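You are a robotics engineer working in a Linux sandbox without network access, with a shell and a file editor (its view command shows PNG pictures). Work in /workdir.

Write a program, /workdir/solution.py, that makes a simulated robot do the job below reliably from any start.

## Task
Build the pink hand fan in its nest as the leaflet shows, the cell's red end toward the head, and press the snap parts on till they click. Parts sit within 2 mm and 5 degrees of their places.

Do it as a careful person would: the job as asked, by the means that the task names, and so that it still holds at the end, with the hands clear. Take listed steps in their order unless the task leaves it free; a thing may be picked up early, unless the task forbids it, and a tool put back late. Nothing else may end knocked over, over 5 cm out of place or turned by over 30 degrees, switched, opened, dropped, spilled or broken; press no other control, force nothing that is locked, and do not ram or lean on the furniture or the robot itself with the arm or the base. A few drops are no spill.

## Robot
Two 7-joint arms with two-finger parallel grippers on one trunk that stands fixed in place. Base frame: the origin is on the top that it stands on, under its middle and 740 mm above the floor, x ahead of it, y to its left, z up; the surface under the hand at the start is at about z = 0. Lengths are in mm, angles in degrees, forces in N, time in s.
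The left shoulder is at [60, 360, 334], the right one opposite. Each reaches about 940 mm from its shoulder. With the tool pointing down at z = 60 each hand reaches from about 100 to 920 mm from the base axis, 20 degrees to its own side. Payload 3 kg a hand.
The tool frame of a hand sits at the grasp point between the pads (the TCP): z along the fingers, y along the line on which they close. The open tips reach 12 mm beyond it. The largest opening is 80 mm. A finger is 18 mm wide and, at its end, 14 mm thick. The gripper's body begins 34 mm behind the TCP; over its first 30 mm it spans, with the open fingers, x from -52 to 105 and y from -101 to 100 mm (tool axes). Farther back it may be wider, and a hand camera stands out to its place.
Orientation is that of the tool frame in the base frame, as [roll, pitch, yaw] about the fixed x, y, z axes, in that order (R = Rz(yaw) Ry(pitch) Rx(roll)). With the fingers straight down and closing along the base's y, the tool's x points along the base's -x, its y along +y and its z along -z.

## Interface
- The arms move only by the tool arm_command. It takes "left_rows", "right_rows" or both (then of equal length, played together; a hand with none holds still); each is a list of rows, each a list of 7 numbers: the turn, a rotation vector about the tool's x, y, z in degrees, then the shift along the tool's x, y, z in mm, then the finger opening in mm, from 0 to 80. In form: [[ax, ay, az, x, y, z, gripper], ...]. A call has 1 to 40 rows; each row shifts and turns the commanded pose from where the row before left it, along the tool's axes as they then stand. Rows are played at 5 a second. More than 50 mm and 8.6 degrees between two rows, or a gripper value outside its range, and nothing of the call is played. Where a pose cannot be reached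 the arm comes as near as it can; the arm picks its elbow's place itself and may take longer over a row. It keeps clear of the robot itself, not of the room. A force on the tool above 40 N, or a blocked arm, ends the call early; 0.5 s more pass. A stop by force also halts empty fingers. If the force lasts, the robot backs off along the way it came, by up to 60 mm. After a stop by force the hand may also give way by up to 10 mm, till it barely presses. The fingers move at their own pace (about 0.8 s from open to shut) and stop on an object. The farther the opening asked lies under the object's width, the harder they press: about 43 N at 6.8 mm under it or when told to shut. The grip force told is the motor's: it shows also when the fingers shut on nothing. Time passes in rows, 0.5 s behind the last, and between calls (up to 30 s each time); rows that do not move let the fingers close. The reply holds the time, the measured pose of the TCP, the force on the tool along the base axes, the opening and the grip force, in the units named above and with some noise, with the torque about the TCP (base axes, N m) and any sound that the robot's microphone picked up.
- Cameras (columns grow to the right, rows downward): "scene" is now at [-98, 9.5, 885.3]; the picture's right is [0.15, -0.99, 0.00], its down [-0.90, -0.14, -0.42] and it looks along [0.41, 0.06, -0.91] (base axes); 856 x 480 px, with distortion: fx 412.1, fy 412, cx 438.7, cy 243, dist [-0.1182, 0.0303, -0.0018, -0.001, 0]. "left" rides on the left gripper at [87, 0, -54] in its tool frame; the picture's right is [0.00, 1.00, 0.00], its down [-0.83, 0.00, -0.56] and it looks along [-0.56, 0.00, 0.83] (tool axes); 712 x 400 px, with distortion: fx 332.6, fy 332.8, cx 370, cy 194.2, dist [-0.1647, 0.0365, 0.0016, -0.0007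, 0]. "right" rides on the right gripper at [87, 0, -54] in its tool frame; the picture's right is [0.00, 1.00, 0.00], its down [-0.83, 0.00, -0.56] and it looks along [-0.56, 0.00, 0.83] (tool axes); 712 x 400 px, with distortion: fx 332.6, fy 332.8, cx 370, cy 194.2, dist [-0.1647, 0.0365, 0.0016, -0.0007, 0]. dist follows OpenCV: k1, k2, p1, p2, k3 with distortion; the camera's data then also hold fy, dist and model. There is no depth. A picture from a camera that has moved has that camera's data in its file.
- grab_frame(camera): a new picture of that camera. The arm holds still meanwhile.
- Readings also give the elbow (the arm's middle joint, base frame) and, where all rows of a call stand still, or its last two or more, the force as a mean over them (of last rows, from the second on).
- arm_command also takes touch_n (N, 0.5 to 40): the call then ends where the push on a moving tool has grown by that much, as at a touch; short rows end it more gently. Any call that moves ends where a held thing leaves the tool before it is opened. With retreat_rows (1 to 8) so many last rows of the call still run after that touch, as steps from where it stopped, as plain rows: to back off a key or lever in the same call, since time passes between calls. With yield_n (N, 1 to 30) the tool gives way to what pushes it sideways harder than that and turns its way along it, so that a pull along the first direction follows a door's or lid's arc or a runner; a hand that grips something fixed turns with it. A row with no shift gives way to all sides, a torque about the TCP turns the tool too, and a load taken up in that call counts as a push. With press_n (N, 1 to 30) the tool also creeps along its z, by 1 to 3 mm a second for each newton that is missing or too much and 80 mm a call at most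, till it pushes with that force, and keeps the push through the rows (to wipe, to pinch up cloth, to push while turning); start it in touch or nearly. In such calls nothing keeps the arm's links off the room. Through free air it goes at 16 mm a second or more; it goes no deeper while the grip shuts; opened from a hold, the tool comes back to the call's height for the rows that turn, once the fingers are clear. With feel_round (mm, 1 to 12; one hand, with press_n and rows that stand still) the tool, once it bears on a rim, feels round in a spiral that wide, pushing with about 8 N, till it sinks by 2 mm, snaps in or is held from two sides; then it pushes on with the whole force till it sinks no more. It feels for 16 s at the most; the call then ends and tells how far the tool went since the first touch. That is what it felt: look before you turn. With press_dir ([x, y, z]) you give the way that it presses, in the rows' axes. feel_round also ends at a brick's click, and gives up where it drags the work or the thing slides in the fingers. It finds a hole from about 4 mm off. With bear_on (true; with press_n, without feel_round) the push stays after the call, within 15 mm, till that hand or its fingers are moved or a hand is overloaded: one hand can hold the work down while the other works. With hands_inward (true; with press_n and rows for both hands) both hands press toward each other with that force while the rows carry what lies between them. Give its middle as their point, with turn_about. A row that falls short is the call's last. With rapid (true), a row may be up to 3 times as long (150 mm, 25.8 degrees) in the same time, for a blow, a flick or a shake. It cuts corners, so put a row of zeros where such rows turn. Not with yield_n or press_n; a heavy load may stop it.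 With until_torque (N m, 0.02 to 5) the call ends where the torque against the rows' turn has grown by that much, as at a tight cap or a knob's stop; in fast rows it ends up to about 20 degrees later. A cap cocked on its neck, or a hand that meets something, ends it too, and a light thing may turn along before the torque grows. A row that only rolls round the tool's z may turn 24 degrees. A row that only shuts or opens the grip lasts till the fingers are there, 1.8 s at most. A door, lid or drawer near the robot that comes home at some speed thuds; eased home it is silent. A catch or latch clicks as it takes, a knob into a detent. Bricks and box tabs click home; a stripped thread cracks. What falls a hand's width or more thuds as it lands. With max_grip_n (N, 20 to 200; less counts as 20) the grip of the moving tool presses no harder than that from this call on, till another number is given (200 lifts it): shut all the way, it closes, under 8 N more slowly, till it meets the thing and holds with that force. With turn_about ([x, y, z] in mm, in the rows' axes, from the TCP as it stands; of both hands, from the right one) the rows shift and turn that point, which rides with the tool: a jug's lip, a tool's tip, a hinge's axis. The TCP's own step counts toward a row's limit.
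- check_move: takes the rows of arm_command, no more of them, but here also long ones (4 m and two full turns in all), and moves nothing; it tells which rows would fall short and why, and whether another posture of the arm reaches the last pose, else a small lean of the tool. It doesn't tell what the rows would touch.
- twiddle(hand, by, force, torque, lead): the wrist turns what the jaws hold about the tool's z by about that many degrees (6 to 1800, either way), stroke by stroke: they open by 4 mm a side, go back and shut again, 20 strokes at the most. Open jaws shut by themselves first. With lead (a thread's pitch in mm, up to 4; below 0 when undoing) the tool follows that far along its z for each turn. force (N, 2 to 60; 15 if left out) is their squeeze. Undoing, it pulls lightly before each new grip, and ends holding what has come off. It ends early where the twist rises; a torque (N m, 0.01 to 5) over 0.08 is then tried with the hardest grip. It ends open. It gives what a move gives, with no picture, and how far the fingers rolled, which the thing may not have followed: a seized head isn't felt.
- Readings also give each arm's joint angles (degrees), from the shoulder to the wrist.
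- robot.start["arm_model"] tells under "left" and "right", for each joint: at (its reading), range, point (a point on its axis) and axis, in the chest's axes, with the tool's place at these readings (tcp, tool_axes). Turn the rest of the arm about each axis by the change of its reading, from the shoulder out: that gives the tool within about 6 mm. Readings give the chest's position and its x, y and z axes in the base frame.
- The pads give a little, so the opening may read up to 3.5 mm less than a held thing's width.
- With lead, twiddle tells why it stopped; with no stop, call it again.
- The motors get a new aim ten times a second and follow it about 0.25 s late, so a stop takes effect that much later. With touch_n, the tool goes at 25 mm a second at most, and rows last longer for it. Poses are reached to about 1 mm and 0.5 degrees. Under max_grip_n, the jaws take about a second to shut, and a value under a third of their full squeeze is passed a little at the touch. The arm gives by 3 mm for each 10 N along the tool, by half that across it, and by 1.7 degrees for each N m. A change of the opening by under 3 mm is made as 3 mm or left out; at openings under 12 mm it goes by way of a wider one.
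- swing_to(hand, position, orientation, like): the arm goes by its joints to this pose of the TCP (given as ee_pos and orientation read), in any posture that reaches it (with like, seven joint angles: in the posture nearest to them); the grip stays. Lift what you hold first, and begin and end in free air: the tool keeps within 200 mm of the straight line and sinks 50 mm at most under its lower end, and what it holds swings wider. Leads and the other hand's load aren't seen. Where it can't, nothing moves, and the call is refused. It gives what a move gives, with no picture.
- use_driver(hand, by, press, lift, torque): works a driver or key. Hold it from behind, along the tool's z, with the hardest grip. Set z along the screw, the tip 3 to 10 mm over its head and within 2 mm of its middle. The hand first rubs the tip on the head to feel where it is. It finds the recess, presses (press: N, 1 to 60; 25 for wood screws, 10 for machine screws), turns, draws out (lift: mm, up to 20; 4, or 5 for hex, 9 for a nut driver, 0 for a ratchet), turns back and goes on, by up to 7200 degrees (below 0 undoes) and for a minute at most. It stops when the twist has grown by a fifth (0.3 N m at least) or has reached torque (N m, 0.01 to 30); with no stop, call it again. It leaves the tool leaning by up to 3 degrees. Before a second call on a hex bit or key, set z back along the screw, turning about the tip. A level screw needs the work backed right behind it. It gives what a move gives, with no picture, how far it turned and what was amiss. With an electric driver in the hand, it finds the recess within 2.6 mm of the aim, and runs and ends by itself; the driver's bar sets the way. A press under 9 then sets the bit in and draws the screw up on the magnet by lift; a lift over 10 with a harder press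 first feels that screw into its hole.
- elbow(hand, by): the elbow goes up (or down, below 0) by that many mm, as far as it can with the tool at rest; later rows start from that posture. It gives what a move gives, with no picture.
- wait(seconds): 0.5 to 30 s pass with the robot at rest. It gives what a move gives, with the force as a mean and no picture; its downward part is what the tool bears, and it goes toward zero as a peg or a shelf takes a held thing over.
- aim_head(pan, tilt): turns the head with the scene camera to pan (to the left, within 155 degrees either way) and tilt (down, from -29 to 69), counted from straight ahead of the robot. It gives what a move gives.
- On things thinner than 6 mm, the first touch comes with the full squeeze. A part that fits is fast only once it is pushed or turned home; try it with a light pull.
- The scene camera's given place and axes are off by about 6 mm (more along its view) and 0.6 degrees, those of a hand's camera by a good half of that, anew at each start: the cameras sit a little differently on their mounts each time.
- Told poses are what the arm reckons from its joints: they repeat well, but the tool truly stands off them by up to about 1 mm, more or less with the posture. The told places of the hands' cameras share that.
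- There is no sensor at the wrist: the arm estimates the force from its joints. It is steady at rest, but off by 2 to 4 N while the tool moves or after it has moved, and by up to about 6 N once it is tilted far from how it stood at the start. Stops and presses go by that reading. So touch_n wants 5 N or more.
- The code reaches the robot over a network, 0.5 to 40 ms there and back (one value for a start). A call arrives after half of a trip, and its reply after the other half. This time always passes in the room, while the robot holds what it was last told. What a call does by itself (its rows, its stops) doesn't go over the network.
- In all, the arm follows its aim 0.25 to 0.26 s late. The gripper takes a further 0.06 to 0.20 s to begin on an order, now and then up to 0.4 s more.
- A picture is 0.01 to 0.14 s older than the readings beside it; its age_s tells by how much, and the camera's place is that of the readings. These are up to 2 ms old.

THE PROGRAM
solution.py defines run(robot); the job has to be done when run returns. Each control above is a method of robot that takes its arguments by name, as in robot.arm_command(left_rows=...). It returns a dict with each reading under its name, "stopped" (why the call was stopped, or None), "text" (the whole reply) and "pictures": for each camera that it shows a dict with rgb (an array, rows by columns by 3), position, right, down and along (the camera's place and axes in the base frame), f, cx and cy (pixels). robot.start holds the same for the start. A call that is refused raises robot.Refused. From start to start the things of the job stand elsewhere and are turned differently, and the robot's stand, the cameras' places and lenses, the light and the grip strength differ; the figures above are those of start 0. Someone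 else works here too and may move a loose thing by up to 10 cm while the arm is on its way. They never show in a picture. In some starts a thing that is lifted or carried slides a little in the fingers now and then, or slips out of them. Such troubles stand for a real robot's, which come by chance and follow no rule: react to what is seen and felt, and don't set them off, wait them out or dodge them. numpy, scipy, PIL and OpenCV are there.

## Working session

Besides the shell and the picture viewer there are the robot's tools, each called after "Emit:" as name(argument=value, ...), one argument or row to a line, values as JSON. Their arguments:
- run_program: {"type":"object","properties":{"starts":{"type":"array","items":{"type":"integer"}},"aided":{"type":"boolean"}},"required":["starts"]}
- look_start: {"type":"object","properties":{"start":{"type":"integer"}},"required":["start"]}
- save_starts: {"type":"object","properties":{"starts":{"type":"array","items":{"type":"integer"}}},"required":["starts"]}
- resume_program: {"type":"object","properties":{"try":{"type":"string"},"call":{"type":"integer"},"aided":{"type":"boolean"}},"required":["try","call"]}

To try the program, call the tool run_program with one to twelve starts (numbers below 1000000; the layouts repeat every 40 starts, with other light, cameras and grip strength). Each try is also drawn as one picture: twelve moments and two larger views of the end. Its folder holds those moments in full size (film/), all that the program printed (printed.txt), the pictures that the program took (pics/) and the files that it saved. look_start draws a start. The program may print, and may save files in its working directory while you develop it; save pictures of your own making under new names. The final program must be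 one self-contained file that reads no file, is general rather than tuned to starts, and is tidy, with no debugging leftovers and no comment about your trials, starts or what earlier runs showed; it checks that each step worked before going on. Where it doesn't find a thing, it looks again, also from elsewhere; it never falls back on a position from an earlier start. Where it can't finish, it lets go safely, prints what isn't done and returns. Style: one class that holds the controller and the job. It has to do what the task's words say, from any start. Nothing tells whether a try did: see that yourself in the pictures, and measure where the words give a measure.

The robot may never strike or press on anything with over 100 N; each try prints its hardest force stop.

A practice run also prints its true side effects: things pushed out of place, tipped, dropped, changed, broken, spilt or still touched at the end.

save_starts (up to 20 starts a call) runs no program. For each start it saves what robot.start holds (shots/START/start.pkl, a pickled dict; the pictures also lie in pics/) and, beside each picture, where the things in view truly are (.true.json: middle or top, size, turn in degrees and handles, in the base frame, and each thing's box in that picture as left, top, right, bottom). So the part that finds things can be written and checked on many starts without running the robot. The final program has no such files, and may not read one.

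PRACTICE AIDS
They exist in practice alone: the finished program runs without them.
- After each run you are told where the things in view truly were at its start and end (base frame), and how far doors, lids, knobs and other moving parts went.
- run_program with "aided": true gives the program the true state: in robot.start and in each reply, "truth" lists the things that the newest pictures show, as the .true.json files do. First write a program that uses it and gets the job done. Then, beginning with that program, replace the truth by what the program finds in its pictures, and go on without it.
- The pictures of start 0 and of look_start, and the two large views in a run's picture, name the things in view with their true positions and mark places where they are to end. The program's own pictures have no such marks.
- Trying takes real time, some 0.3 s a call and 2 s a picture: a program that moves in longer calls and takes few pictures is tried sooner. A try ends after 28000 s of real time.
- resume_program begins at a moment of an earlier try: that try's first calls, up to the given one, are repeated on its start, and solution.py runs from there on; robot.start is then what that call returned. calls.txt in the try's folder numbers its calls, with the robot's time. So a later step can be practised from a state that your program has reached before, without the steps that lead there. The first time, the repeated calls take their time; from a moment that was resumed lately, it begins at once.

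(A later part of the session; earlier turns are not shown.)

Emit:
run_program(
  starts=[202,265,273,276,289,290,1018,1047,282,294,299,1053],
  aided=true,
)

```text
start 202: the program ran to its end; ended at 514 s after 422 calls; force stops 0; side effects: none; picture: runs/070_start202/film.png
truly, at the start (base frame, mm): fan back shell middle [349.0, 194.0, 10.0], turned 86.0 degrees; small fan motor middle [406.0, -166.0, 13.0], turned -104.0 degrees; switch board middle [423.0, -291.0, 10.0], turned 19.0 degrees; motor clamp ring middle [465.0, -138.0, 5.0], turned 31.0 degrees; six-bladed rotor middle [242.0, -289.0, 7.0], turned -57.0 degrees; front guard middle [234.0, 328.0, 16.0], turned 68.0 degrees; guard badge middle [174.0, -123.0, 5.0], turned 18.0 degrees; rechargeable cell middle [331.0, -30.0, 19.0], turned 167.0 degrees; handle shell middle [554.0, 366.0, 9.0], turned -55.0 degrees; push button middle [475.0, -237.0, 5.0], turned 84.0 degrees; hand fan leaflet middle [619.0, 21.0, 133.0], turned -91.0 degrees; unfinished fan middle [381.0, -463.0, 34.0], turned -93.0 degrees; unfinished fan middle [466.0, -547.0, 34.0], turned -87.0 degrees; unfinished fan middle [466.0, -628.0, 34.0], turned -92.0 degrees; cell rest middle [288.0, -135.0, 9.0], turned -90.0 degrees
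truly, at the end (base frame, mm): fan back shell middle [354.0, 30.0, 20.0], turned -90.0 degrees; motor clamp ring middle [414.0, 30.0, 24.0], turned 51.0 degrees; six-bladed rotor middle [413.0, 30.0, 37.0], turned 30.0 degrees; front guard middle [414.0, 30.0, 40.0], turned -92.0 degrees; guard badge middle [414.0, 30.0, 53.0], turned 98.0 degrees; handle shell middle [305.0, 30.0, 29.0], turned -90.0 degrees; push button middle [346.0, 31.0, 43.0], turned 84.0 degrees
The fan is built.
real 551 cpu 48

start 265: the program ran to its end; ended at 530 s after 429 calls; force stops 0; side effects: none; picture: runs/070_start265/film.png
truly, at the start (base frame, mm): fan back shell middle [358.0, 191.0, 10.0], turned -86.0 degrees; small fan motor middle [130.0, -263.0, 13.0], turned -141.0 degrees; switch board middle [208.0, 170.0, 10.0], turned -58.0 degrees; motor clamp ring middle [563.0, -244.0, 5.0], turned 42.0 degrees; six-bladed rotor middle [146.0, -56.0, 7.0], turned -12.0 degrees; front guard middle [522.0, 414.0, 16.0], turned -87.0 degrees; guard badge middle [307.0, -348.0, 5.0], turned 127.0 degrees; rechargeable cell middle [327.0, -66.0, 9.0], turned 109.0 degrees; handle shell middle [287.0, 329.0, 9.0], turned -87.0 degrees; push button middle [404.0, -271.0, 5.0], turned -164.0 degrees; hand fan leaflet middle [600.0, 45.0, 133.0], turned -93.0 degrees
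truly, at the end (base frame, mm): fan back shell middle [354.0, 30.0, 20.0], turned -90.0 degrees; switch board middle [342.0, 30.0, 34.0], turned -92.0 degrees; six-bladed rotor middle [414.0, 30.0, 37.0], turned 149.0 degrees; front guard middle [414.0, 30.0, 40.0], turned -148.0 degrees; guard badge middle [414.0, 30.0, 53.0], turned 146.0 degrees; rechargeable cell middle [288.0, 30.0, 25.0], turned -90.0 degrees; handle shell middle [305.0, 30.0, 29.0], turned -90.0 degrees; push button middle [346.0, 30.0, 43.0], turned -144.0 degrees
The fan is built.
real 588 cpu 57

start 273: the program ran to its end; ended at 495 s after 411 calls; force stops 0; side effects: none; picture: runs/070_start273/film.png
truly, at the start (base frame, mm): fan back shell middle [122.0, 91.0, 10.0], turned -2.0 degrees; small fan motor middle [278.0, 46.0, 13.0], turned -86.0 degrees; switch board middle [322.0, -434.0, 10.0], turned -174.0 degrees; motor clamp ring middle [396.0, -232.0, 5.0], turned 19.0 degrees; six-bladed rotor middle [528.0, -384.0, 7.0], turned -106.0 degrees; front guard middle [404.0, 88.0, 16.0], turned -87.0 degrees; guard badge middle [477.0, -231.0, 5.0], turned -108.0 degrees; rechargeable cell middle [210.0, -264.0, 14.0], turned -5.0 degrees; handle shell middle [309.0, 168.0, 9.0], turned -9.0 degrees; push button middle [378.0, -311.0, 5.0], turned -58.0 degrees; unfinished fan middle [381.0, -563.0, 34.0], turned -93.0 degrees; hand fan leaflet middle [627.0, -70.0, 133.0], turned -90.0 degrees; unfinished fan middle [291.0, -649.0, 34.0], turned -85.0 degrees; unfinished fan middle [466.0, -647.0, 34.0], turned -87.0 degrees; unfinished fan middle [291.0, -722.0, 34.0], turned -94.0 degrees; cell rest middle [213.0, -237.0, 9.0], turned -105.0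 degrees
truly, at the end (base frame, mm): fan back shell middle [354.0, -71.0, 20.0], turned -90.0 degrees; six-bladed rotor middle [413.0, -71.0, 37.0], turned -27.0 degrees; front guard middle [414.0, -71.0, 40.0], turned -127.0 degrees; guard badge middle [414.0, -71.0, 53.0], turned -88.0 degrees; rechargeable cell middle [288.0, -70.0, 24.0], turned -92.0 degrees; handle shell middle [305.0, -71.0, 29.0], turned -90.0 degrees; push button middle [346.0, -71.0, 43.0], turned -18.0 degrees
The fan is built.
real 537 cpu 50

start 276: the program ran to its end; ended at 661 s after 511 calls; force stops 0; side effects: none; picture: runs/070_start276/film.png
truly, at the start (base frame, mm): fan back shell middle [358.0, 110.0, 10.0], turned -86.0 degrees; small fan motor middle [215.0, -374.0, 13.0], turned -65.0 degrees; switch board middle [199.0, 17.0, 10.0], turned -47.0 degrees; motor clamp ring middle [199.0, -253.0, 5.0], turned -32.0 degrees; six-bladed rotor middle [345.0, -397.0, 7.0], turned 35.0 degrees; front guard middle [457.0, 242.0, 16.0], turned 92.0 degrees; guard badge middle [157.0, -85.0, 5.0], turned 171.0 degrees; rechargeable cell middle [108.0, -136.0, 9.0], turned -176.0 degrees; handle shell middle [314.0, 274.0, 9.0], turned -144.0 degrees; push button middle [403.0, -191.0, 5.0], turned -97.0 degrees; hand fan leaflet middle [615.0, -77.0, 133.0], turned -90.0 degrees; cell rest middle [288.0, -185.0, 9.0], turned -90.0 degrees; unfinished fan middle [381.0, -513.0, 34.0], turned -93.0 degrees; unfinished fan middle [466.0, -597.0, 34.0], turned -87.0 degrees
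truly, at the end (base frame, mm): fan back shell middle [354.0, -19.0, 20.0], turned -90.0 degrees; switch board middle [342.0, -20.0, 34.0], turned -90.0 degrees; six-bladed rotor middle [414.0, -19.0, 37.0], turned -87.0 degrees; front guard middle [414.0, -19.0, 40.0], turned 112.0 degrees; guard badge middle [414.0, -19.0, 53.0], turned 171.0 degrees; rechargeable cell middle [288.0, -20.0, 24.0], turned -90.0 degrees; handle shell middle [305.0, -19.0, 29.0], turned -90.0 degrees; push button middle [346.0, -20.0, 43.0], turned 103.0 degrees
The fan is built.
real 685 cpu 97

start 289: the program ran to its end; ended at 555 s after 451 calls; force stops 0; side effects: none; picture: runs/070_start289/film.png
truly, at the start (base frame, mm): fan back shell middle [361.0, 213.0, 10.0], turned -102.0 degrees; small fan motor middle [412.0, -299.0, 13.0], turned 78.0 degrees; switch board middle [217.0, -228.0, 10.0], turned 97.0 degrees; motor clamp ring middle [425.0, -78.0, 5.0], turned 73.0 degrees; six-bladed rotor middle [550.0, -281.0, 7.0], turned 82.0 degrees; front guard middle [466.0, 361.0, 16.0], turned -76.0 degrees; guard badge middle [137.0, -80.0, 5.0], turned 129.0 degrees; rechargeable cell middle [290.0, -384.0, 9.0], turned -91.0 degrees; handle shell middle [260.0, 352.0, 9.0], turned -124.0 degrees; push button middle [191.0, 84.0, 5.0], turned 25.0 degrees; hand fan leaflet middle [627.0, 30.0, 133.0], turned -90.0 degrees; cell rest middle [288.0, -135.0, 9.0], turned -90.0 degrees; unfinished fan middle [381.0, -463.0, 34.0], turned -93.0 degrees; unfinished fan middle [466.0, -547.0, 34.0], turned -87.0 degrees
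truly, at the end (base frame, mm): fan back shell middle [354.0, 30.0, 20.0], turned -90.0 degrees; switch board middle [342.0, 30.0, 34.0], turned -89.0 degrees; motor clamp ring middle [414.0, 31.0, 24.0], turned 134.0 degrees; six-bladed rotor middle [413.0, 30.0, 37.0], turned 145.0 degrees; front guard middle [414.0, 31.0, 40.0], turned -76.0 degrees; guard badge middle [414.0, 31.0, 53.0], turned 134.0 degrees; handle shell middle [305.0, 30.0, 29.0], turned -90.0 degrees; push button middle [346.0, 30.0, 43.0], turned -15.0 degrees
The fan is built.
real 608 cpu 67

start 290: the program ran to its end; ended at 555 s after 457 calls; force stops 0; side effects: none; picture: runs/070_start290/film.png
truly, at the start (base frame, mm): fan back shell middle [307.0, 236.0, 10.0], turned -82.0 degrees; small fan motor middle [357.0, -206.0, 13.0], turned -144.0 degrees; switch board middle [307.0, -262.0, 10.0], turned -88.0 degrees; motor clamp ring middle [392.0, -24.0, 5.0], turned -104.0 degrees; six-bladed rotor middle [42.0, -204.0, 7.0], turned -46.0 degrees; front guard middle [373.0, 409.0, 16.0], turned -30.0 degrees; guard badge middle [113.0, 25.0, 5.0], turned -159.0 degrees; rechargeable cell middle [361.0, -86.0, 9.0], turned -43.0 degrees; handle shell middle [27.0, 206.0, 9.0], turned 10.0 degrees; push button middle [381.0, -279.0, 5.0], turned 60.0 degrees; hand fan leaflet middle [556.0, 70.0, 133.0], turned -88.0 degrees; unfinished fan middle [331.0, -413.0, 34.0], turned -93.0 degrees; unfinished fan middle [416.0, -497.0, 34.0], turned -87.0 degrees; cell rest middle [238.0, -85.0, 9.0], turned -90.0 degrees
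truly, at the end (base frame, mm): fan back shell middle [303.0, 81.0, 20.0], turned -90.0 degrees; switch board middle [291.0, 80.0, 34.0], turned -90.0 degrees; six-bladed rotor middle [363.0, 80.0, 37.0], turned 88.0 degrees; front guard middle [363.0, 81.0, 40.0], turned -90.0 degrees; guard badge middle [363.0, 81.0, 53.0], turned -52.0 degrees; rechargeable cell middle [237.0, 81.0, 25.0], turned -89.0 degrees; handle shell middle [254.0, 80.0, 29.0], turned -90.0 degrees; push button middle [295.0, 80.0, 43.0], turned 100.0 degrees
The fan is built.
real 576 cpu 56

start 1018: the program ran to its end; ended at 556 s after 435 calls; force stops 0; side effects: none; picture: runs/070_start1018/film.png
truly, at the start (base frame, mm): fan back shell middle [513.0, 301.0, 10.0], turned 26.0 degrees; small fan motor middle [415.0, -170.0, 13.0], turned -100.0 degrees; switch board middle [310.0, -355.0, 10.0], turned -134.0 degrees; six-bladed rotor middle [499.0, -386.0, 7.0], turned 152.0 degrees; front guard middle [315.0, 312.0, 16.0], turned -98.0 degrees; guard badge middle [424.0, -279.0, 5.0], turned 8.0 degrees; rechargeable cell middle [322.0, -446.0, 9.0], turned -16.0 degrees; handle shell middle [155.0, -123.0, 9.0], turned -170.0 degrees; push button middle [410.0, -392.0, 5.0], turned 124.0 degrees; hand fan leaflet middle [627.0, -70.0, 133.0], turned -90.0 degrees; unfinished fan middle [381.0, -563.0, 34.0], turned -93.0 degrees; cell rest middle [288.0, -235.0, 9.0], turned -90.0 degrees; unfinished fan middle [291.0, -649.0, 34.0], turned -85.0 degrees; unfinished fan middle [466.0, -648.0, 34.0], turned -87.0 degrees; unfinished fan middle [291.0, -722.0, 34.0], turned -94.0 degrees; unfinished fan middle [466.0, -728.0, 34.0], turned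 -92.0 degrees
truly, at the end (base frame, mm): fan back shell middle [354.0, -71.0, 20.0], turned -90.0 degrees; switch board middle [342.0, -71.0, 34.0], turned -90.0 degrees; motor clamp ring middle [414.0, -71.0, 24.0], turned -108.0 degrees; six-bladed rotor middle [413.0, -71.0, 37.0], turned -150.0 degrees; front guard middle [414.0, -71.0, 40.0], turned -137.0 degrees; guard badge middle [414.0, -71.0, 53.0], turned 28.0 degrees; handle shell middle [305.0, -70.0, 29.0], turned -90.0 degrees; push button middle [346.0, -71.0, 43.0], turned 124.0 degrees
The fan is built.
real 599 cpu 65

start 1047: the program ran to its end; ended at 558 s after 450 calls; force stops 0; side effects: none; picture: runs/070_start1047/film.png
truly, at the start (base frame, mm): fan back shell middle [371.0, 79.0, 10.0], turned -98.0 degrees; small fan motor middle [441.0, -237.0, 13.0], turned 75.0 degrees; switch board middle [269.0, -375.0, 10.0], turned 133.0 degrees; motor clamp ring middle [404.0, -169.0, 5.0], turned -153.0 degrees; six-bladed rotor middle [363.0, -359.0, 7.0], turned 86.0 degrees; front guard middle [422.0, 219.0, 16.0], turned 175.0 degrees; guard badge middle [309.0, -456.0, 5.0], turned -163.0 degrees; rechargeable cell middle [422.0, -70.0, 19.0], turned 23.0 degrees; handle shell middle [140.0, 211.0, 9.0], turned 100.0 degrees; push button middle [478.0, -175.0, 5.0], turned -63.0 degrees; hand fan leaflet middle [623.0, -60.0, 133.0], turned -90.0 degrees; unfinished fan middle [381.0, -563.0, 34.0], turned -93.0 degrees; unfinished fan middle [466.0, -647.0, 34.0], turned -87.0 degrees; unfinished fan middle [291.0, -649.0, 34.0], turned -85.0 degrees; unfinished fan middle [466.0, -728.0, 34.0], turned -92.0 degrees; unfinished fan middle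 [291.0, -722.0, 34.0], turned -94.0 degrees
truly, at the end (base frame, mm): fan back shell middle [353.0, -70.0, 20.0], turned -90.0 degrees; six-bladed rotor middle [414.0, -70.0, 37.0], turned 89.0 degrees; front guard middle [413.0, -70.0, 40.0], turned 175.0 degrees; guard badge middle [413.0, -70.0, 53.0], turned -43.0 degrees; rechargeable cell middle [287.0, -70.0, 24.0], turned 90.0 degrees; handle shell middle [305.0, -70.0, 29.0], turned -90.0 degrees; push button middle [345.0, -70.0, 43.0], turned -43.0 degrees
The fan is built.
real 608 cpu 59

start 282: the program ran to its end; ended at 517 s after 415 calls; force stops 0; side effects: none; picture: runs/070_start282/film.png
truly, at the start (base frame, mm): fan back shell middle [349.0, 194.0, 10.0], turned 86.0 degrees; small fan motor middle [406.0, -166.0, 13.0], turned -104.0 degrees; switch board middle [423.0, -291.0, 10.0], turned 19.0 degrees; motor clamp ring middle [465.0, -138.0, 5.0], turned 31.0 degrees; six-bladed rotor middle [242.0, -289.0, 7.0], turned -57.0 degrees; front guard middle [234.0, 328.0, 16.0], turned 68.0 degrees; guard badge middle [174.0, -123.0, 5.0], turned 18.0 degrees; rechargeable cell middle [331.0, -30.0, 19.0], turned 167.0 degrees; handle shell middle [554.0, 366.0, 9.0], turned -55.0 degrees; push button middle [475.0, -237.0, 5.0], turned 84.0 degrees; hand fan leaflet middle [619.0, 21.0, 133.0], turned -91.0 degrees; cell rest middle [288.0, -135.0, 9.0], turned -90.0 degrees; unfinished fan middle [381.0, -463.0, 34.0], turned -93.0 degrees
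truly, at the end (base frame, mm): fan back shell middle [354.0, 30.0, 20.0], turned -90.0 degrees; switch board middle [342.0, 31.0, 34.0], turned -87.0 degrees; motor clamp ring middle [414.0, 31.0, 24.0], turned -12.0 degrees; six-bladed rotor middle [414.0, 31.0, 37.0], turned 35.0 degrees; front guard middle [414.0, 31.0, 40.0], turned -75.0 degrees; guard badge middle [414.0, 31.0, 53.0], turned 98.0 degrees; handle shell middle [305.0, 30.0, 29.0], turned -90.0 degrees; push button middle [346.0, 31.0, 43.0], turned 64.0 degrees
The fan is built.
real 560 cpu 53

start 294: the program ran to its end; ended at 537 s after 443 calls; force stops 0; side effects: none; picture: runs/070_start294/film.png
truly, at the start (base frame, mm): fan back shell middle [373.0, 150.0, 10.0], turned -90.0 degrees; small fan motor middle [165.0, -224.0, 13.0], turned -13.0 degrees; switch board middle [392.0, -140.0, 20.0], turned 140.0 degrees; motor clamp ring middle [389.0, -141.0, 5.0], turned -117.0 degrees; six-bladed rotor middle [541.0, -281.0, 7.0], turned -175.0 degrees; front guard middle [447.0, 413.0, 16.0], turned -136.0 degrees; guard badge middle [307.0, -354.0, 5.0], turned 10.0 degrees; rechargeable cell middle [304.0, -91.0, 12.0], turned -13.0 degrees; handle shell middle [175.0, 218.0, 9.0], turned -121.0 degrees; push button middle [130.0, -93.0, 5.0], turned -148.0 degrees; hand fan leaflet middle [609.0, 53.0, 133.0], turned -86.0 degrees; unfinished fan middle [381.0, -463.0, 34.0], turned -93.0 degrees; unfinished fan middle [466.0, -547.0, 34.0], turned -87.0 degrees; cell rest middle [292.0, -149.0, 9.0], turned -103.0 degrees
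truly, at the end (base frame, mm): fan back shell middle [353.0, 30.0, 20.0], turned -90.0 degrees; motor clamp ring middle [413.0, 30.0, 24.0], turned -137.0 degrees; six-bladed rotor middle [414.0, 31.0, 37.0], turned -147.0 degrees; front guard middle [413.0, 30.0, 40.0], turned -136.0 degrees; guard badge middle [413.0, 30.0, 53.0], turned 50.0 degrees; handle shell middle [305.0, 30.0, 29.0], turned -90.0 degrees; push button middle [346.0, 31.0, 43.0], turned -68.0 degrees
The fan is built.
real 561 cpu 49

start 299: the program ran to its end; ended at 539 s after 458 calls; force stops 0; side effects: none; picture: runs/070_start299/film.png
truly, at the start (base frame, mm): fan back shell middle [356.0, 191.0, 10.0], turned -90.0 degrees; small fan motor middle [196.0, 54.0, 13.0], turned 171.0 degrees; switch board middle [387.0, -139.0, 13.0], turned -71.0 degrees; motor clamp ring middle [244.0, -352.0, 5.0], turned 130.0 degrees; six-bladed rotor middle [433.0, -346.0, 7.0], turned 17.0 degrees; front guard middle [604.0, 365.0, 16.0], turned -96.0 degrees; guard badge middle [227.0, -164.0, 5.0], turned -111.0 degrees; rechargeable cell middle [262.0, -21.0, 19.0], turned -140.0 degrees; handle shell middle [420.0, 353.0, 9.0], turned 22.0 degrees; push button middle [466.0, -183.0, 5.0], turned 17.0 degrees; unfinished fan middle [381.0, -463.0, 34.0], turned -93.0 degrees; hand fan leaflet middle [598.0, -32.0, 133.0], turned -89.0 degrees; cell rest middle [327.0, -116.0, 9.0], turned -91.0 degrees; unfinished fan middle [466.0, -548.0, 34.0], turned -87.0 degrees; unfinished fan middle [291.0, -549.0, 34.0], turned -85.0 degrees; unfinished fan middle [466.0, -628.0, 34.0], turned -92.0 degrees
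truly, at the end (base frame, mm): fan back shell middle [354.0, 29.0, 20.0], turned -90.0 degrees; motor clamp ring middle [414.0, 29.0, 24.0], turned -70.0 degrees; six-bladed rotor middle [414.0, 29.0, 37.0], turned 29.0 degrees; front guard middle [414.0, 29.0, 40.0], turned -97.0 degrees; guard badge middle [414.0, 29.0, 53.0], turned -91.0 degrees; handle shell middle [305.0, 29.0, 29.0], turned -90.0 degrees; push button middle [346.0, 29.0, 43.0], turned 8.0 degrees
The fan is built.
real 589 cpu 57

start 1053: the program ran to its end; ended at 548 s after 441 calls; force stops 0; side effects: none; picture: runs/070_start1053/film.png
truly, at the start (base frame, mm): fan back shell middle [289.0, 215.0, 10.0], turned -111.0 degrees; small fan motor middle [79.0, -145.0, 13.0], turned 157.0 degrees; switch board middle [331.0, 90.0, 20.0], turned 162.0 degrees; motor clamp ring middle [226.0, -241.0, 5.0], turned 166.0 degrees; six-bladed rotor middle [471.0, -288.0, 7.0], turned -75.0 degrees; front guard middle [266.0, 426.0, 16.0], turned -166.0 degrees; guard badge middle [424.0, -169.0, 5.0], turned -58.0 degrees; rechargeable cell middle [311.0, 11.0, 19.0], turned 10.0 degrees; handle shell middle [531.0, 375.0, 9.0], turned -129.0 degrees; push button middle [186.0, 103.0, 5.0], turned 53.0 degrees; hand fan leaflet middle [608.0, 31.0, 133.0], turned -87.0 degrees; cell rest middle [288.0, -135.0, 9.0], turned -90.0 degrees; unfinished fan middle [381.0, -463.0, 34.0], turned -93.0 degrees
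truly, at the end (base frame, mm): fan back shell middle [354.0, 30.0, 20.0], turned -90.0 degrees; switch board middle [342.0, 30.0, 34.0], turned -90.0 degrees; motor clamp ring middle [414.0, 30.0, 24.0], turned -173.0 degrees; six-bladed rotor middle [414.0, 30.0, 37.0], turned -90.0 degrees; front guard middle [414.0, 30.0, 40.0], turned -9.0 degrees; guard badge middle [414.0, 30.0, 53.0], turned -38.0 degrees; handle shell middle [305.0, 30.0, 29.0], turned -90.0 degrees; push button middle [346.0, 30.0, 43.0], turned -27.0 degrees
The fan is built.
real 595 cpu 58
```

```bash
cd /workdir && grep "GAUGE" runs/070_*/log.txt | sed 's/runs.070_start//; s/.log.txt:GAUGE//' | cut -c1-170
```

```text
1018 pressed [-0.1 -0. ] [-1.  0.] 0.0 0 [24.0, 44.0] [354.0, -71.0, 20.0] 0 
1047 pressed [0.3 0.1] [1. 0.] 0.0 0 [24.0, 44.0] [353.0, -70.0, 20.0] 0 
1053 pressed [0.2 0.1] [0. 0.] 0.0 0 [24.0, 44.0] [354.0, 30.0, 20.0] 0 
202 pressed [0.1 0.2] [0. 0.] 1.0 0 [24.0, 44.0] [354.0, 30.0, 20.0] 0 
265 pressed [-0.1 -0.2] [-1.  0.] 0.0 0 [24.0, 44.0] [354.0, 30.0, 20.0] 0 
273 pressed [-0.2 -0.4] [0. 0.] 0.0 0 [24.0, 44.0] [354.0, -71.0, 20.0] 0 
276 pressed [-0.1 -0.3] [ 0. -1.] 0.0 0 [24.0, 44.0] [354.0, -19.0, 20.0] 0 
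282 pressed [0.3 0.6] [0. 1.] 0.0 0 [24.0, 44.0] [354.0, 30.0, 20.0] 0 
289 pressed [0.3 0.4] [0. 1.] 0.0 0 [24.0, 44.0] [354.0, 30.0, 20.0] 0 
290 pressed [ 0.1 -0.4] [0. 0.] 0.0 0 [24.0, 44.0] [303.0, 80.0, 20.0] 0 
294 pressed [0.3 0.1] [1. 1.] 0.0 0 [24.0, 44.0] [353.0, 30.0, 20.0] 0 
299 pressed [ 0.  -0.1] [0. 0.] 0.0 0 [24.0, 44.0] [354.0, 29.0, 20.0] 0 
```

Emit:
run_program(
  starts=[300,301,302,303,304,305,306,307,308,309,310,311],
  aided=true,
)

```text
start 300: the program ran to its end; ended at 648 s after 513 calls; force stops 0; side effects: none; picture: runs/071_start300/film.png
truly, at the start (base frame, mm): fan back shell middle [320.0, 152.0, 10.0], turned -94.0 degrees; small fan motor middle [118.0, -174.0, 13.0], turned -112.0 degrees; switch board middle [345.0, -116.0, 10.0], turned 83.0 degrees; motor clamp ring middle [380.0, -180.0, 5.0], turned 97.0 degrees; six-bladed rotor middle [335.0, -390.0, 7.0], turned 110.0 degrees; front guard middle [381.0, 350.0, 16.0], turned -14.0 degrees; guard badge middle [519.0, -299.0, 5.0], turned 118.0 degrees; rechargeable cell middle [385.0, -249.0, 9.0], turned -27.0 degrees; handle shell middle [189.0, 291.0, 9.0], turned 180.0 degrees; push button middle [152.0, -297.0, 5.0], turned -110.0 degrees; hand fan leaflet middle [577.0, -20.0, 133.0], turned -90.0 degrees; unfinished fan middle [331.0, -513.0, 34.0], turned -93.0 degrees; unfinished fan middle [416.0, -598.0, 34.0], turned -87.0 degrees; cell rest middle [238.0, -185.0, 9.0], turned -90.0 degrees
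truly, at the end (base frame, mm): fan back shell middle [303.0, -20.0, 20.0], turned -90.0 degrees; motor clamp ring middle [363.0, -21.0, 24.0], turned 115.0 degrees; six-bladed rotor middle [363.0, -21.0, 37.0], turned 146.0 degrees; front guard middle [363.0, -21.0, 40.0], turned -55.0 degrees; guard badge middle [363.0, -21.0, 53.0], turned 35.0 degrees; handle shell middle [255.0, -20.0, 29.0], turned -91.0 degrees; push button middle [296.0, -20.0, 43.0], turned -18.0 degrees
The fan is built.
real 670 cpu 83

start 301: the program ran to its end; ended at 664 s after 501 calls; force stops 0; side effects: none; picture: runs/071_start301/film.png
truly, at the start (base frame, mm): fan back shell middle [313.0, 530.0, 10.0], turned -92.0 degrees; small fan motor middle [340.0, 49.0, 13.0], turned 12.0 degrees; switch board middle [280.0, 408.0, 17.0], turned 138.0 degrees; motor clamp ring middle [63.0, 83.0, 5.0], turned 58.0 degrees; six-bladed rotor middle [566.0, 45.0, 7.0], turned 160.0 degrees; front guard middle [449.0, 702.0, 16.0], turned -92.0 degrees; guard badge middle [123.0, 170.0, 5.0], turned -30.0 degrees; rechargeable cell middle [137.0, 492.0, 9.0], turned 134.0 degrees; handle shell middle [177.0, 657.0, 9.0], turned 142.0 degrees; push button middle [133.0, 70.0, 5.0], turned -47.0 degrees; unfinished fan middle [381.0, -163.0, 34.0], turned -93.0 degrees; hand fan leaflet middle [618.0, 351.0, 133.0], turned -89.0 degrees; cell rest middle [288.0, 165.0, 9.0], turned -90.0 degrees; unfinished fan middle [466.0, -247.0, 34.0], turned -87.0 degrees
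truly, at the end (base frame, mm): fan back shell middle [354.0, 330.0, 20.0], turned -90.0 degrees; switch board middle [342.0, 330.0, 34.0], turned -89.0 degrees; motor clamp ring middle [414.0, 330.0, 24.0], turned 13.0 degrees; six-bladed rotor middle [414.0, 330.0, 37.0], turned -145.0 degrees; front guard middle [414.0, 330.0, 40.0], turned -132.0 degrees; guard badge middle [414.0, 330.0, 53.0], turned -110.0 degrees; handle shell middle [305.0, 330.0, 29.0], turned -90.0 degrees; push button middle [346.0, 330.0, 43.0], turned -127.0 degrees
The fan is built.
real 678 cpu 77

start 302: the program ran to its end; ended at 618 s after 478 calls; force stops 0; side effects: none; picture: runs/071_start302/film.png
truly, at the start (base frame, mm): fan back shell middle [379.0, 176.0, 10.0], turned -84.0 degrees; small fan motor middle [194.0, -5.0, 13.0], turned 111.0 degrees; switch board middle [341.0, -333.0, 10.0], turned 46.0 degrees; motor clamp ring middle [156.0, -156.0, 5.0], turned 75.0 degrees; six-bladed rotor middle [474.0, -228.0, 7.0], turned -79.0 degrees; front guard middle [241.0, 363.0, 16.0], turned -143.0 degrees; guard badge middle [298.0, -341.0, 5.0], turned 56.0 degrees; rechargeable cell middle [426.0, -112.0, 9.0], turned 109.0 degrees; handle shell middle [176.0, 179.0, 9.0], turned -7.0 degrees; push button middle [296.0, -64.0, 5.0], turned 166.0 degrees; hand fan leaflet middle [617.0, 68.0, 133.0], turned -89.0 degrees; unfinished fan middle [381.0, -463.0, 34.0], turned -93.0 degrees; unfinished fan middle [466.0, -547.0, 34.0], turned -87.0 degrees; unfinished fan middle [291.0, -549.0, 34.0], turned -85.0 degrees; unfinished fan middle [466.0, -628.0, 34.0], turned -92.0 degrees; cell rest middle [288.0, -135.0, 9.0], turned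 -90.0 degrees
truly, at the end (base frame, mm): fan back shell middle [354.0, 31.0, 20.0], turned -90.0 degrees; switch board middle [342.0, 31.0, 34.0], turned -88.0 degrees; six-bladed rotor middle [413.0, 31.0, 37.0], turned -91.0 degrees; front guard middle [414.0, 31.0, 40.0], turned 78.0 degrees; guard badge middle [414.0, 31.0, 53.0], turned 76.0 degrees; rechargeable cell middle [288.0, 30.0, 24.0], turned -90.0 degrees; handle shell middle [305.0, 31.0, 29.0], turned -90.0 degrees; push button middle [346.0, 31.0, 43.0], turned 86.0 degrees
The fan is built.
real 665 cpu 83

start 303: the program ran to its end; ended at 599 s after 478 calls; force stops 0; side effects: none; picture: runs/071_start303/film.png
truly, at the start (base frame, mm): fan back shell middle [343.0, 254.0, 10.0], turned -79.0 degrees; small fan motor middle [414.0, -82.0, 13.0], turned -99.0 degrees; switch board middle [241.0, -218.0, 20.0], turned -56.0 degrees; motor clamp ring middle [445.0, -195.0, 5.0], turned -29.0 degrees; six-bladed rotor middle [583.0, -264.0, 7.0], turned 99.0 degrees; front guard middle [453.0, 451.0, 16.0], turned 21.0 degrees; guard badge middle [245.0, -203.0, 5.0], turned 89.0 degrees; rechargeable cell middle [166.0, -64.0, 9.0], turned 141.0 degrees; handle shell middle [259.0, 397.0, 9.0], turned 0.0 degrees; push button middle [141.0, -145.0, 5.0], turned -125.0 degrees; hand fan leaflet middle [595.0, 46.0, 133.0], turned -91.0 degrees; unfinished fan middle [381.0, -413.0, 34.0], turned -93.0 degrees; unfinished fan middle [466.0, -498.0, 34.0], turned -87.0 degrees; cell rest middle [288.0, -85.0, 9.0], turned -90.0 degrees; unfinished fan middle [291.0, -499.0, 34.0], turned -85.0 degrees
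truly, at the end (base frame, mm): fan back shell middle [354.0, 80.0, 20.0], turned -90.0 degrees; motor clamp ring middle [414.0, 80.0, 24.0], turned -9.0 degrees; six-bladed rotor middle [413.0, 80.0, 37.0], turned 96.0 degrees; front guard middle [414.0, 80.0, 40.0], turned 1.0 degrees; guard badge middle [414.0, 80.0, 53.0], turned 129.0 degrees; handle shell middle [305.0, 80.0, 29.0], turned -90.0 degrees; push button middle [346.0, 80.0, 43.0], turned -45.0 degrees
The fan is built.
real 660 cpu 84

start 304: the program ran to its end; ended at 706 s after 523 calls; force stops 0; side effects: none; picture: runs/071_start304/film.png
truly, at the start (base frame, mm): fan back shell middle [299.0, 273.0, 10.0], turned -83.0 degrees; small fan motor middle [166.0, -115.0, 13.0], turned 106.0 degrees; switch board middle [308.0, -251.0, 10.0], turned 131.0 degrees; motor clamp ring middle [115.0, 44.0, 5.0], turned -153.0 degrees; six-bladed rotor middle [422.0, -45.0, 7.0], turned 117.0 degrees; front guard middle [491.0, 475.0, 16.0], turned -93.0 degrees; guard badge middle [217.0, -257.0, 5.0], turned -108.0 degrees; rechargeable cell middle [199.0, 80.0, 9.0], turned -178.0 degrees; handle shell middle [300.0, 497.0, 9.0], turned 139.0 degrees; push button middle [426.0, -222.0, 5.0], turned 144.0 degrees; hand fan leaflet middle [623.0, 116.0, 133.0], turned -90.0 degrees; unfinished fan middle [381.0, -363.0, 34.0], turned -93.0 degrees; unfinished fan middle [466.0, -447.0, 34.0], turned -87.0 degrees
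truly, at the end (base frame, mm): fan back shell middle [353.0, 129.0, 20.0], turned -90.0 degrees; motor clamp ring middle [413.0, 129.0, 24.0], turned 133.0 degrees; six-bladed rotor middle [414.0, 129.0, 37.0], turned 150.0 degrees; front guard middle [413.0, 129.0, 40.0], turned -114.0 degrees; guard badge middle [413.0, 129.0, 53.0], turned -8.0 degrees; handle shell middle [305.0, 129.0, 29.0], turned -90.0 degrees; push button middle [346.0, 129.0, 43.0], turned 164.0 degrees
The fan is built.
real 680 cpu 86

start 305: the program ran to its end; ended at 521 s after 420 calls; force stops 0; side effects: none; picture: runs/071_start305/film.png
truly, at the start (base frame, mm): fan back shell middle [358.0, 191.0, 10.0], turned -86.0 degrees; small fan motor middle [130.0, -263.0, 13.0], turned -141.0 degrees; switch board middle [208.0, 170.0, 10.0], turned -58.0 degrees; motor clamp ring middle [563.0, -244.0, 5.0], turned 42.0 degrees; six-bladed rotor middle [146.0, -56.0, 7.0], turned -12.0 degrees; front guard middle [522.0, 414.0, 16.0], turned -87.0 degrees; guard badge middle [307.0, -348.0, 5.0], turned 127.0 degrees; rechargeable cell middle [327.0, -66.0, 9.0], turned 109.0 degrees; handle shell middle [287.0, 329.0, 9.0], turned -87.0 degrees; push button middle [404.0, -271.0, 5.0], turned -164.0 degrees; hand fan leaflet middle [600.0, 45.0, 133.0], turned -93.0 degrees
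truly, at the end (base frame, mm): fan back shell middle [354.0, 30.0, 20.0], turned -90.0 degrees; switch board middle [341.0, 30.0, 34.0], turned -91.0 degrees; six-bladed rotor middle [413.0, 30.0, 37.0], turned 148.0 degrees; front guard middle [414.0, 30.0, 40.0], turned -128.0 degrees; guard badge middle [414.0, 30.0, 53.0], turned 146.0 degrees; rechargeable cell middle [288.0, 30.0, 24.0], turned -90.0 degrees; handle shell middle [305.0, 30.0, 29.0], turned -90.0 degrees; push button middle [345.0, 30.0, 43.0], turned -124.0 degrees
The fan is built.
real 570 cpu 58

start 306: the program ran to its end; ended at 541 s after 452 calls; force stops 1, the hardest at 40 N; side effects: none; picture: runs/071_start306/film.png
truly, at the start (base frame, mm): fan back shell middle [368.0, 74.0, 10.0], turned -88.0 degrees; small fan motor middle [381.0, -231.0, 13.0], turned 59.0 degrees; switch board middle [468.0, -272.0, 10.0], turned 148.0 degrees; motor clamp ring middle [568.0, -427.0, 5.0], turned 113.0 degrees; six-bladed rotor middle [468.0, -375.0, 7.0], turned -160.0 degrees; front guard middle [492.0, 293.0, 16.0], turned 173.0 degrees; guard badge middle [307.0, -420.0, 5.0], turned 56.0 degrees; rechargeable cell middle [198.0, -106.0, 14.0], turned -93.0 degrees; handle shell middle [198.0, 221.0, 9.0], turned -95.0 degrees; push button middle [196.0, -147.0, 5.0], turned -30.0 degrees; hand fan leaflet middle [617.0, -2.0, 133.0], turned -88.0 degrees; unfinished fan middle [381.0, -563.0, 34.0], turned -93.0 degrees; cell rest middle [288.0, -235.0, 9.0], turned -90.0 degrees; unfinished fan middle [466.0, -647.0, 34.0], turned -87.0 degrees; unfinished fan middle [291.0, -649.0, 34.0], turned -85.0 degrees; unfinished fan middle [466.0, -728.0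, 34.0], turned -92.0 degrees
truly, at the end (base frame, mm): fan back shell middle [353.0, -71.0, 20.0], turned -90.0 degrees; motor clamp ring middle [413.0, -71.0, 24.0], turned 153.0 degrees; six-bladed rotor middle [413.0, -70.0, 37.0], turned -91.0 degrees; front guard middle [413.0, -71.0, 40.0], turned 168.0 degrees; guard badge middle [413.0, -71.0, 53.0], turned -124.0 degrees; handle shell middle [305.0, -71.0, 29.0], turned -90.0 degrees; push button middle [346.0, -71.0, 43.0], turned 98.0 degrees
The fan is built.
real 587 cpu 52

start 307: the program ran to its end; ended at 348 s after 169 calls; force stops 0; side effects: none; picture: runs/071_start307/film.png
truly, at the start (base frame, mm): fan back shell middle [336.0, 606.0, 10.0], turned 82.0 degrees; switch board middle [262.0, 237.0, 14.0], turned 73.0 degrees; motor clamp ring middle [355.0, 16.0, 5.0], turned -71.0 degrees; six-bladed rotor middle [556.0, 118.0, 7.0], turned -12.0 degrees; front guard middle [508.0, 816.0, 16.0], turned 53.0 degrees; guard badge middle [166.0, 140.0, 5.0], turned 108.0 degrees; rechargeable cell middle [339.0, 379.0, 19.0], turned -176.0 degrees; push button middle [347.0, 247.0, 5.0], turned -170.0 degrees; hand fan leaflet middle [627.0, 430.0, 133.0], turned -90.0 degrees; unfinished fan middle [381.0, -63.0, 34.0], turned -93.0 degrees; unfinished fan middle [466.0, -148.0, 34.0], turned -87.0 degrees; unfinished fan middle [466.0, -228.0, 34.0], turned -92.0 degrees; unfinished fan middle [291.0, -149.0, 34.0], turned -85.0 degrees; cell rest middle [207.0, 265.0, 9.0], turned -94.0 degrees
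truly, at the end (base frame, mm): fan back shell middle [466.0, 497.0, 22.0], turned -2.0 degrees; switch board middle [314.0, 127.0, 10.0], turned 45.0 degrees; motor clamp ring middle [355.0, 16.0, 5.0], turned -71.0 degrees; six-bladed rotor middle [556.0, 118.0, 7.0], turned -12.0 degrees; front guard middle [508.0, 816.0, 16.0], turned 53.0 degrees; guard badge middle [166.0, 140.0, 5.0], turned 108.0 degrees; rechargeable cell middle [429.0, 213.0, 9.0], turned -179.0 degrees; push button middle [347.0, 247.0, 5.0], turned -170.0 degrees
Stopped: the back shell can't be reached. Not fitted: back shell, motor, clamp ring, rotor, front guard, badge, cell, switch board, handle shell, push button.
real 515 cpu 148

start 308: the program ran to its end; ended at 604 s after 488 calls; force stops 2, the hardest at 42 N; side effects: none; picture: runs/071_start308/film.png
truly, at the start (base frame, mm): fan back shell middle [359.0, 306.0, 10.0], turned -175.0 degrees; small fan motor middle [389.0, -145.0, 13.0], turned -129.0 degrees; switch board middle [388.0, 30.0, 20.0], turned -29.0 degrees; motor clamp ring middle [131.0, 18.0, 5.0], turned 164.0 degrees; six-bladed rotor middle [301.0, -313.0, 7.0], turned -87.0 degrees; front guard middle [493.0, 377.0, 16.0], turned 74.0 degrees; guard badge middle [394.0, -82.0, 5.0], turned -180.0 degrees; rechargeable cell middle [109.0, -257.0, 9.0], turned -90.0 degrees; handle shell middle [152.0, 233.0, 9.0], turned 26.0 degrees; push button middle [460.0, -148.0, 5.0], turned -3.0 degrees; hand fan leaflet middle [627.0, 30.0, 133.0], turned -90.0 degrees; unfinished fan middle [381.0, -463.0, 34.0], turned -93.0 degrees; cell rest middle [288.0, -135.0, 9.0], turned -90.0 degrees
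truly, at the end (base frame, mm): fan back shell middle [354.0, 29.0, 20.0], turned -90.0 degrees; six-bladed rotor middle [413.0, 29.0, 37.0], turned -32.0 degrees; front guard middle [414.0, 29.0, 40.0], turned 55.0 degrees; guard badge middle [414.0, 29.0, 53.0], turned -100.0 degrees; rechargeable cell middle [288.0, 30.0, 24.0], turned -90.0 degrees; handle shell middle [305.0, 29.0, 29.0], turned -90.0 degrees; push button middle [346.0, 29.0, 43.0], turned 17.0 degrees
The fan is built.
real 651 cpu 72

start 309: the program ran to its end; ended at 518 s after 437 calls; force stops 0; side effects: none; picture: runs/071_start309/film.png
truly, at the start (base frame, mm): fan back shell middle [229.0, 160.0, 10.0], turned -94.0 degrees; small fan motor middle [397.0, 159.0, 13.0], turned 178.0 degrees; switch board middle [336.0, 3.0, 20.0], turned 32.0 degrees; motor clamp ring middle [398.0, -193.0, 5.0], turned -58.0 degrees; six-bladed rotor middle [341.0, -349.0, 7.0], turned 11.0 degrees; front guard middle [485.0, 328.0, 16.0], turned 160.0 degrees; guard badge middle [158.0, -221.0, 5.0], turned -22.0 degrees; rechargeable cell middle [435.0, -7.0, 19.0], turned -24.0 degrees; handle shell middle [302.0, 306.0, 9.0], turned -19.0 degrees; push button middle [212.0, -283.0, 5.0], turned 18.0 degrees; unfinished fan middle [381.0, -463.0, 34.0], turned -93.0 degrees; hand fan leaflet middle [627.0, 30.0, 133.0], turned -90.0 degrees; unfinished fan middle [466.0, -547.0, 34.0], turned -87.0 degrees; unfinished fan middle [466.0, -628.0, 34.0], turned -92.0 degrees; cell rest middle [288.0, -135.0, 9.0], turned -90.0 degrees; unfinished fan middle [291.0, -549.0, 34.0], turned -85.0 degrees
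truly, at the end (base frame, mm): fan back shell middle [354.0, 30.0, 20.0], turned -90.0 degrees; motor clamp ring middle [414.0, 31.0, 24.0], turned -38.0 degrees; six-bladed rotor middle [414.0, 31.0, 37.0], turned 34.0 degrees; front guard middle [414.0, 31.0, 40.0], turned 161.0 degrees; guard badge middle [414.0, 31.0, 53.0], turned 53.0 degrees; handle shell middle [305.0, 30.0, 29.0], turned -89.0 degrees; push button middle [346.0, 30.0, 43.0], turned 138.0 degrees
The fan is built.
real 558 cpu 56

start 310: the program ran to its end; ended at 646 s after 506 calls; force stops 0; side effects: none; picture: runs/071_start310/film.png
truly, at the start (base frame, mm): fan back shell middle [313.0, 295.0, 10.0], turned -90.0 degrees; switch board middle [267.0, -243.0, 10.0], turned -28.0 degrees; motor clamp ring middle [367.0, -191.0, 5.0], turned 55.0 degrees; six-bladed rotor middle [219.0, -269.0, 7.0], turned -67.0 degrees; front guard middle [320.0, 547.0, 16.0], turned 104.0 degrees; guard badge middle [154.0, 39.0, 5.0], turned -160.0 degrees; rechargeable cell middle [453.0, 3.0, 9.0], turned 148.0 degrees; handle shell middle [290.0, 402.0, 9.0], turned -75.0 degrees; push button middle [431.0, -67.0, 5.0], turned -94.0 degrees; hand fan leaflet middle [617.0, 89.0, 133.0], turned -88.0 degrees; unfinished fan middle [381.0, -363.0, 34.0], turned -93.0 degrees; unfinished fan middle [466.0, -447.0, 34.0], turned -87.0 degrees
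truly, at the end (base frame, mm): fan back shell middle [353.0, 130.0, 20.0], turned -90.0 degrees; switch board middle [341.0, 130.0, 34.0], turned -90.0 degrees; motor clamp ring middle [413.0, 130.0, 24.0], turned 54.0 degrees; six-bladed rotor middle [413.0, 130.0, 37.0], turned 27.0 degrees; front guard middle [413.0, 130.0, 40.0], turned 64.0 degrees; guard badge middle [413.0, 130.0, 53.0], turned 34.0 degrees; handle shell middle [304.0, 130.0, 29.0], turned -90.0 degrees; push button middle [345.0, 130.0, 43.0], turned -134.0 degrees
The fan is built.
real 689 cpu 83

start 311: the program ran to its end; ended at 512 s after 410 calls; force stops 0; side effects: none; picture: runs/071_start311/film.png
truly, at the start (base frame, mm): fan back shell middle [235.0, 191.0, 10.0], turned 78.0 degrees; small fan motor middle [394.0, -91.0, 13.0], turned 146.0 degrees; switch board middle [378.0, -273.0, 10.0], turned 130.0 degrees; motor clamp ring middle [98.0, -179.0, 5.0], turned 162.0 degrees; six-bladed rotor middle [439.0, -297.0, 7.0], turned -18.0 degrees; front guard middle [609.0, 357.0, 16.0], turned -163.0 degrees; guard badge middle [231.0, -308.0, 5.0], turned 144.0 degrees; rechargeable cell middle [294.0, -278.0, 9.0], turned -177.0 degrees; handle shell middle [327.0, 316.0, 9.0], turned 83.0 degrees; push button middle [161.0, -169.0, 5.0], turned 5.0 degrees; hand fan leaflet middle [627.0, 30.0, 133.0], turned -90.0 degrees; unfinished fan middle [381.0, -463.0, 34.0], turned -93.0 degrees; unfinished fan middle [466.0, -547.0, 34.0], turned -87.0 degrees; cell rest middle [288.0, -135.0, 9.0], turned -90.0 degrees; unfinished fan middle [291.0, -549.0, 34.0], turned -85.0 degrees; unfinished fan middle [466.0, -628.0, 34.0], turned -92.0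 degrees
truly, at the end (base frame, mm): fan back shell middle [354.0, 30.0, 20.0], turned -90.0 degrees; motor clamp ring middle [414.0, 30.0, 24.0], turned -103.0 degrees; six-bladed rotor middle [414.0, 30.0, 37.0], turned -30.0 degrees; front guard middle [414.0, 30.0, 40.0], turned -143.0 degrees; guard badge middle [414.0, 30.0, 53.0], turned -96.0 degrees; handle shell middle [305.0, 30.0, 29.0], turned -90.0 degrees; push button middle [346.0, 29.0, 43.0], turned 85.0 degrees
The fan is built.
real 565 cpu 56
```

```bash
cd /workdir && grep "GAUGE" runs/071_*/log.txt | sed 's/runs.071_start//; s/.log.txt:GAUGE//' | cut -c1-170; grep -c SLIP runs/071_*/log.txt | tr '\n' ' '
```

```text
300 pressed [ 0.3 -0.3] [ 1. -1.] 0.0 0 [24.0, 44.0] [303.0, -20.0, 20.0] 0 
301 pressed [ 0.2 -0.1] [0. 0.] 0.0 0 [24.0, 44.0] [354.0, 330.0, 20.0] 0 
302 pressed [-0.3 -0.1] [0. 0.] 0.0 0 [24.0, 44.0] [353.0, 31.0, 20.0] 0 
303 pressed [-0.3 -0.5] [-1.  0.] 0.0 0 [24.0, 44.0] [354.0, 80.0, 20.0] 0 
304 pressed [-0.3 -0.4] [-1.  0.] 0.0 0 [24.0, 44.0] [354.0, 129.0, 20.0] 0 
305 pressed [-0.2 -0.3] [-1.  0.] -1.0 0 [24.0, 44.0] [354.0, 30.0, 20.0] 0 
306 pressed [ 0.2 -0. ] [1. 1.] 0.0 0 [24.0, 44.0] [353.0, -71.0, 20.0] 0 
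308 pressed [0.2 0.1] [0. 1.] 0.0 0 [24.0, 44.0] [354.0, 29.0, 20.0] 0 
309 pressed [ 0.  -0.5] [0. 0.] -2.0 0 [24.0, 44.0] [353.0, 30.0, 20.0] 0 
310 pressed [-2.4  0.2] [-2.  1.] 0.0 1 [23.0, 44.0] [353.0, 130.0, 20.0] 0 WEDGED
310     3.8 [[-1, 1, 0], [-1, 1, 0], [-1, 0, 2]]
310 lift [-2.2  0.4] [-1.  0.] 0.0 2 [23.0, 44.0] [353.0, 130.0, 20.0] 0 WEDGED
310     4.1 [[4, 1, 9], [1, -2, 8], [3, -2, 6], [2, 2, 10], [1, 0, 12]]
310 lever+ [-0.3 -0. ] [0. 0.] 0.0 0 [24.0, 44.0] [352.0, 130.0, 20.0] 0 
311 pressed [ 0.1 -0.4] [0. 0.] 0.0 0 [24.0, 44.0] [354.0, 30.0, 20.0] 0 
runs/071_start300/log.txt:2 runs/071_start301/log.txt:0 runs/071_start302/log.txt:2 runs/071_start303/log.txt:0 runs/071_start304/log.txt:0 runs/071_start305/log.txt:0 runs/071_start306/log.txt:1 runs/071_start307/log.txt:2 runs/071_start308/log.txt:0 runs/071_start309/log.txt:0 runs/071_start310/log.txt:0 runs/071_start311/log.txt:0 
```

```bash
cd /workdir; cut -c1-150 runs/071_start307/log.txt | sed -n '/===== back shell/,$p' | grep -v "^  *File\|^    " | head -60; ls runs/071_start307/pics | grep png | tail -22 | tr '\n' ' '
```

```text
===== back shell 86 154.1
 grip back shell ('left', 274, 'direct', 49.3, -7, 0, '', '', '', [-43, 9, 1, 160, -1, 11, -47]) 0.1
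 fit back shell [277.67 614.75   0.02] 172 tilt 0 0.66 104
 fit back shell [277.67 614.75   0.02] 172 tilt 0 0.66 104
 grip back shell ('left', 243, 'direct', 49.3, -8, 0, '', '', '', [-41, 9, 0, 160, 0, 11, -49]) 0.1
 gripped [ 0.78  0.08 -0.32 -0.11] ('TRUE', [6.7, -0.3, 3.9], 0, 0)
 take True 99 33.1 43.8
  REFUSED swing_to left [347. 431.  74.] [-43, 9, 1, 160, -1, 11, -48] [12, 19, -33, 144, -151, -22, -47] it found no way there; nothing
  swing left [451. 490.  78.] [-15.  14. -16. 152. -76.  -6. -48.] [-0. -0.  1.  0.  3.  0. -3.] stopped (left hand): the held thing left the tool; th
  STOP 100 swing_to stopped (left hand): the held thing left the tool; the commanded pose is now the measured one
 SLIP back shell [458. 557.  73.] 101 14
The fingers have lost the back shell.
 insert False ([466.0, 497.0, 22.0], [-1.0, 44.0], -2.0, 6)
 grip back shell None 0.6
 fit back shell [467.82 556.27   5.64] 88 tilt 6 0.92 189
 sure back shell [467.82 556.27   5.64] 14 ([466.0, 497.0, 22.0], 6)
 grip back shell None 0.5
 fit back shell [467.6  556.26   5.72] 88 tilt 6 0.92 206
 sure back shell [467.6  556.26   5.72] 15 ([466.0, 497.0, 22.0], 6)
 grip back shell None 0.5
 fit back shell [467.59 556.27   5.83] 88 tilt 6 0.93 207
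 sure back shell [467.59 556.27   5.83] 16 ([466.0, 497.0, 22.0], 6)
 grip back shell None 0.4
 search back shell
survey 112 guard(511,818) rotor(555,118) badge(165,140) rest(207,266) ring(355,18) button(347,248) cell(427,214) board(313,130)
 search -> True
 grip back shell None 0.5
 fit back shell [467.83 556.24   5.77] 88 tilt 6 0.92 205
 sure back shell [467.83 556.24   5.77] 19 ([466.0, 497.0, 22.0], 6)
 grip back shell None 0.4
 fit back shell [467.59 556.41   5.65] 88 tilt 6 0.91 203
 sure back shell [467.59 556.41   5.65] 20 ([466.0, 497.0, 22.0], 6)
 grip back shell None 0.5
 fit back shell [467.75 556.41   5.7 ] 88 tilt 6 0.93 208
 sure back shell [467.75 556.41   5.7 ] 21 ([466.0, 497.0, 22.0], 6)
 grip back shell None 0.4
--- move aside handle shell {}
 grip handle shell None 1.0
  swing left [442. 472. 117.] [  1.   1. -17. 157.   1.  22. -17.] [-22.  -0.  22.   0.  -2.  -0.   1.] None
 fit handle shell [476.96 439.02   0.46] -92 tilt 27 0.71 64
 fit handle shell [475.95 461.55   1.38] 87 tilt 31 0.63 57
 fit handle shell [475.86 417.42  -1.99] 88 tilt 7 0.56 50
 unsure handle shell [475.86 417.42  -1.99] 22 ([156.0, 691.0, 9.0], 0)
 grip handle shell None 1.9
 fit handle shell [474.31 446.64   4.63] 89 tilt 31 0.77 69
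 fit handle shell [476.78 421.06   1.39] 89 tilt 25 0.52 47
 fit handle shell [461.42 530.07   2.32] 111 tilt 15 0.29 26
 unsure handle shell False 23 ([156.0, 691.0, 9.0], 0)
 search handle shell
survey 132 shell(468,556) guard(511,818) rotor(555,118) badge(165,140) rest(207,266) ring(355,18) button(347,248) cell(429,214) board(313,130)
 fit handle shell [476.09 445.22  -4.81] 88 tilt 9 0.77 69
 search -> True
 grip handle shell None 2.0
 fit handle shell [474.52 440.81   4.98] -91 tilt 31 0.71 64
 fit handle shell [474.54 440.82   4.95] -91 tilt 31 0.71 64
 fit handle shell [449.55 532.24  -0.24] 116 tilt 19 0.24 22
 unsure handle shell False 26 ([156.0, 691.0, 9.0], 0)
 search handle shell
survey 141 shell(468,556) guard(509,816) rotor(555,118) badge(165,140) rest(207,266) ring(355,18) button(347,248) cell(429,214) board(313,130)
 fit handle shell [460.48 447.69  14.72] -92 tilt 21 0.74 67
117_left.png 126_left.png 135_left.png 139_left.png 143_left.png 146_scene.png 150_left.png 153_left.png 157_left.png 160_left.png 164_left.png 167_left.png 169_scene.png 172_left.png 177_left.png 179_scene.png 182_left.png 188_left.png 191_left.png 195_left.png 198_left.png 201_left.png 
```

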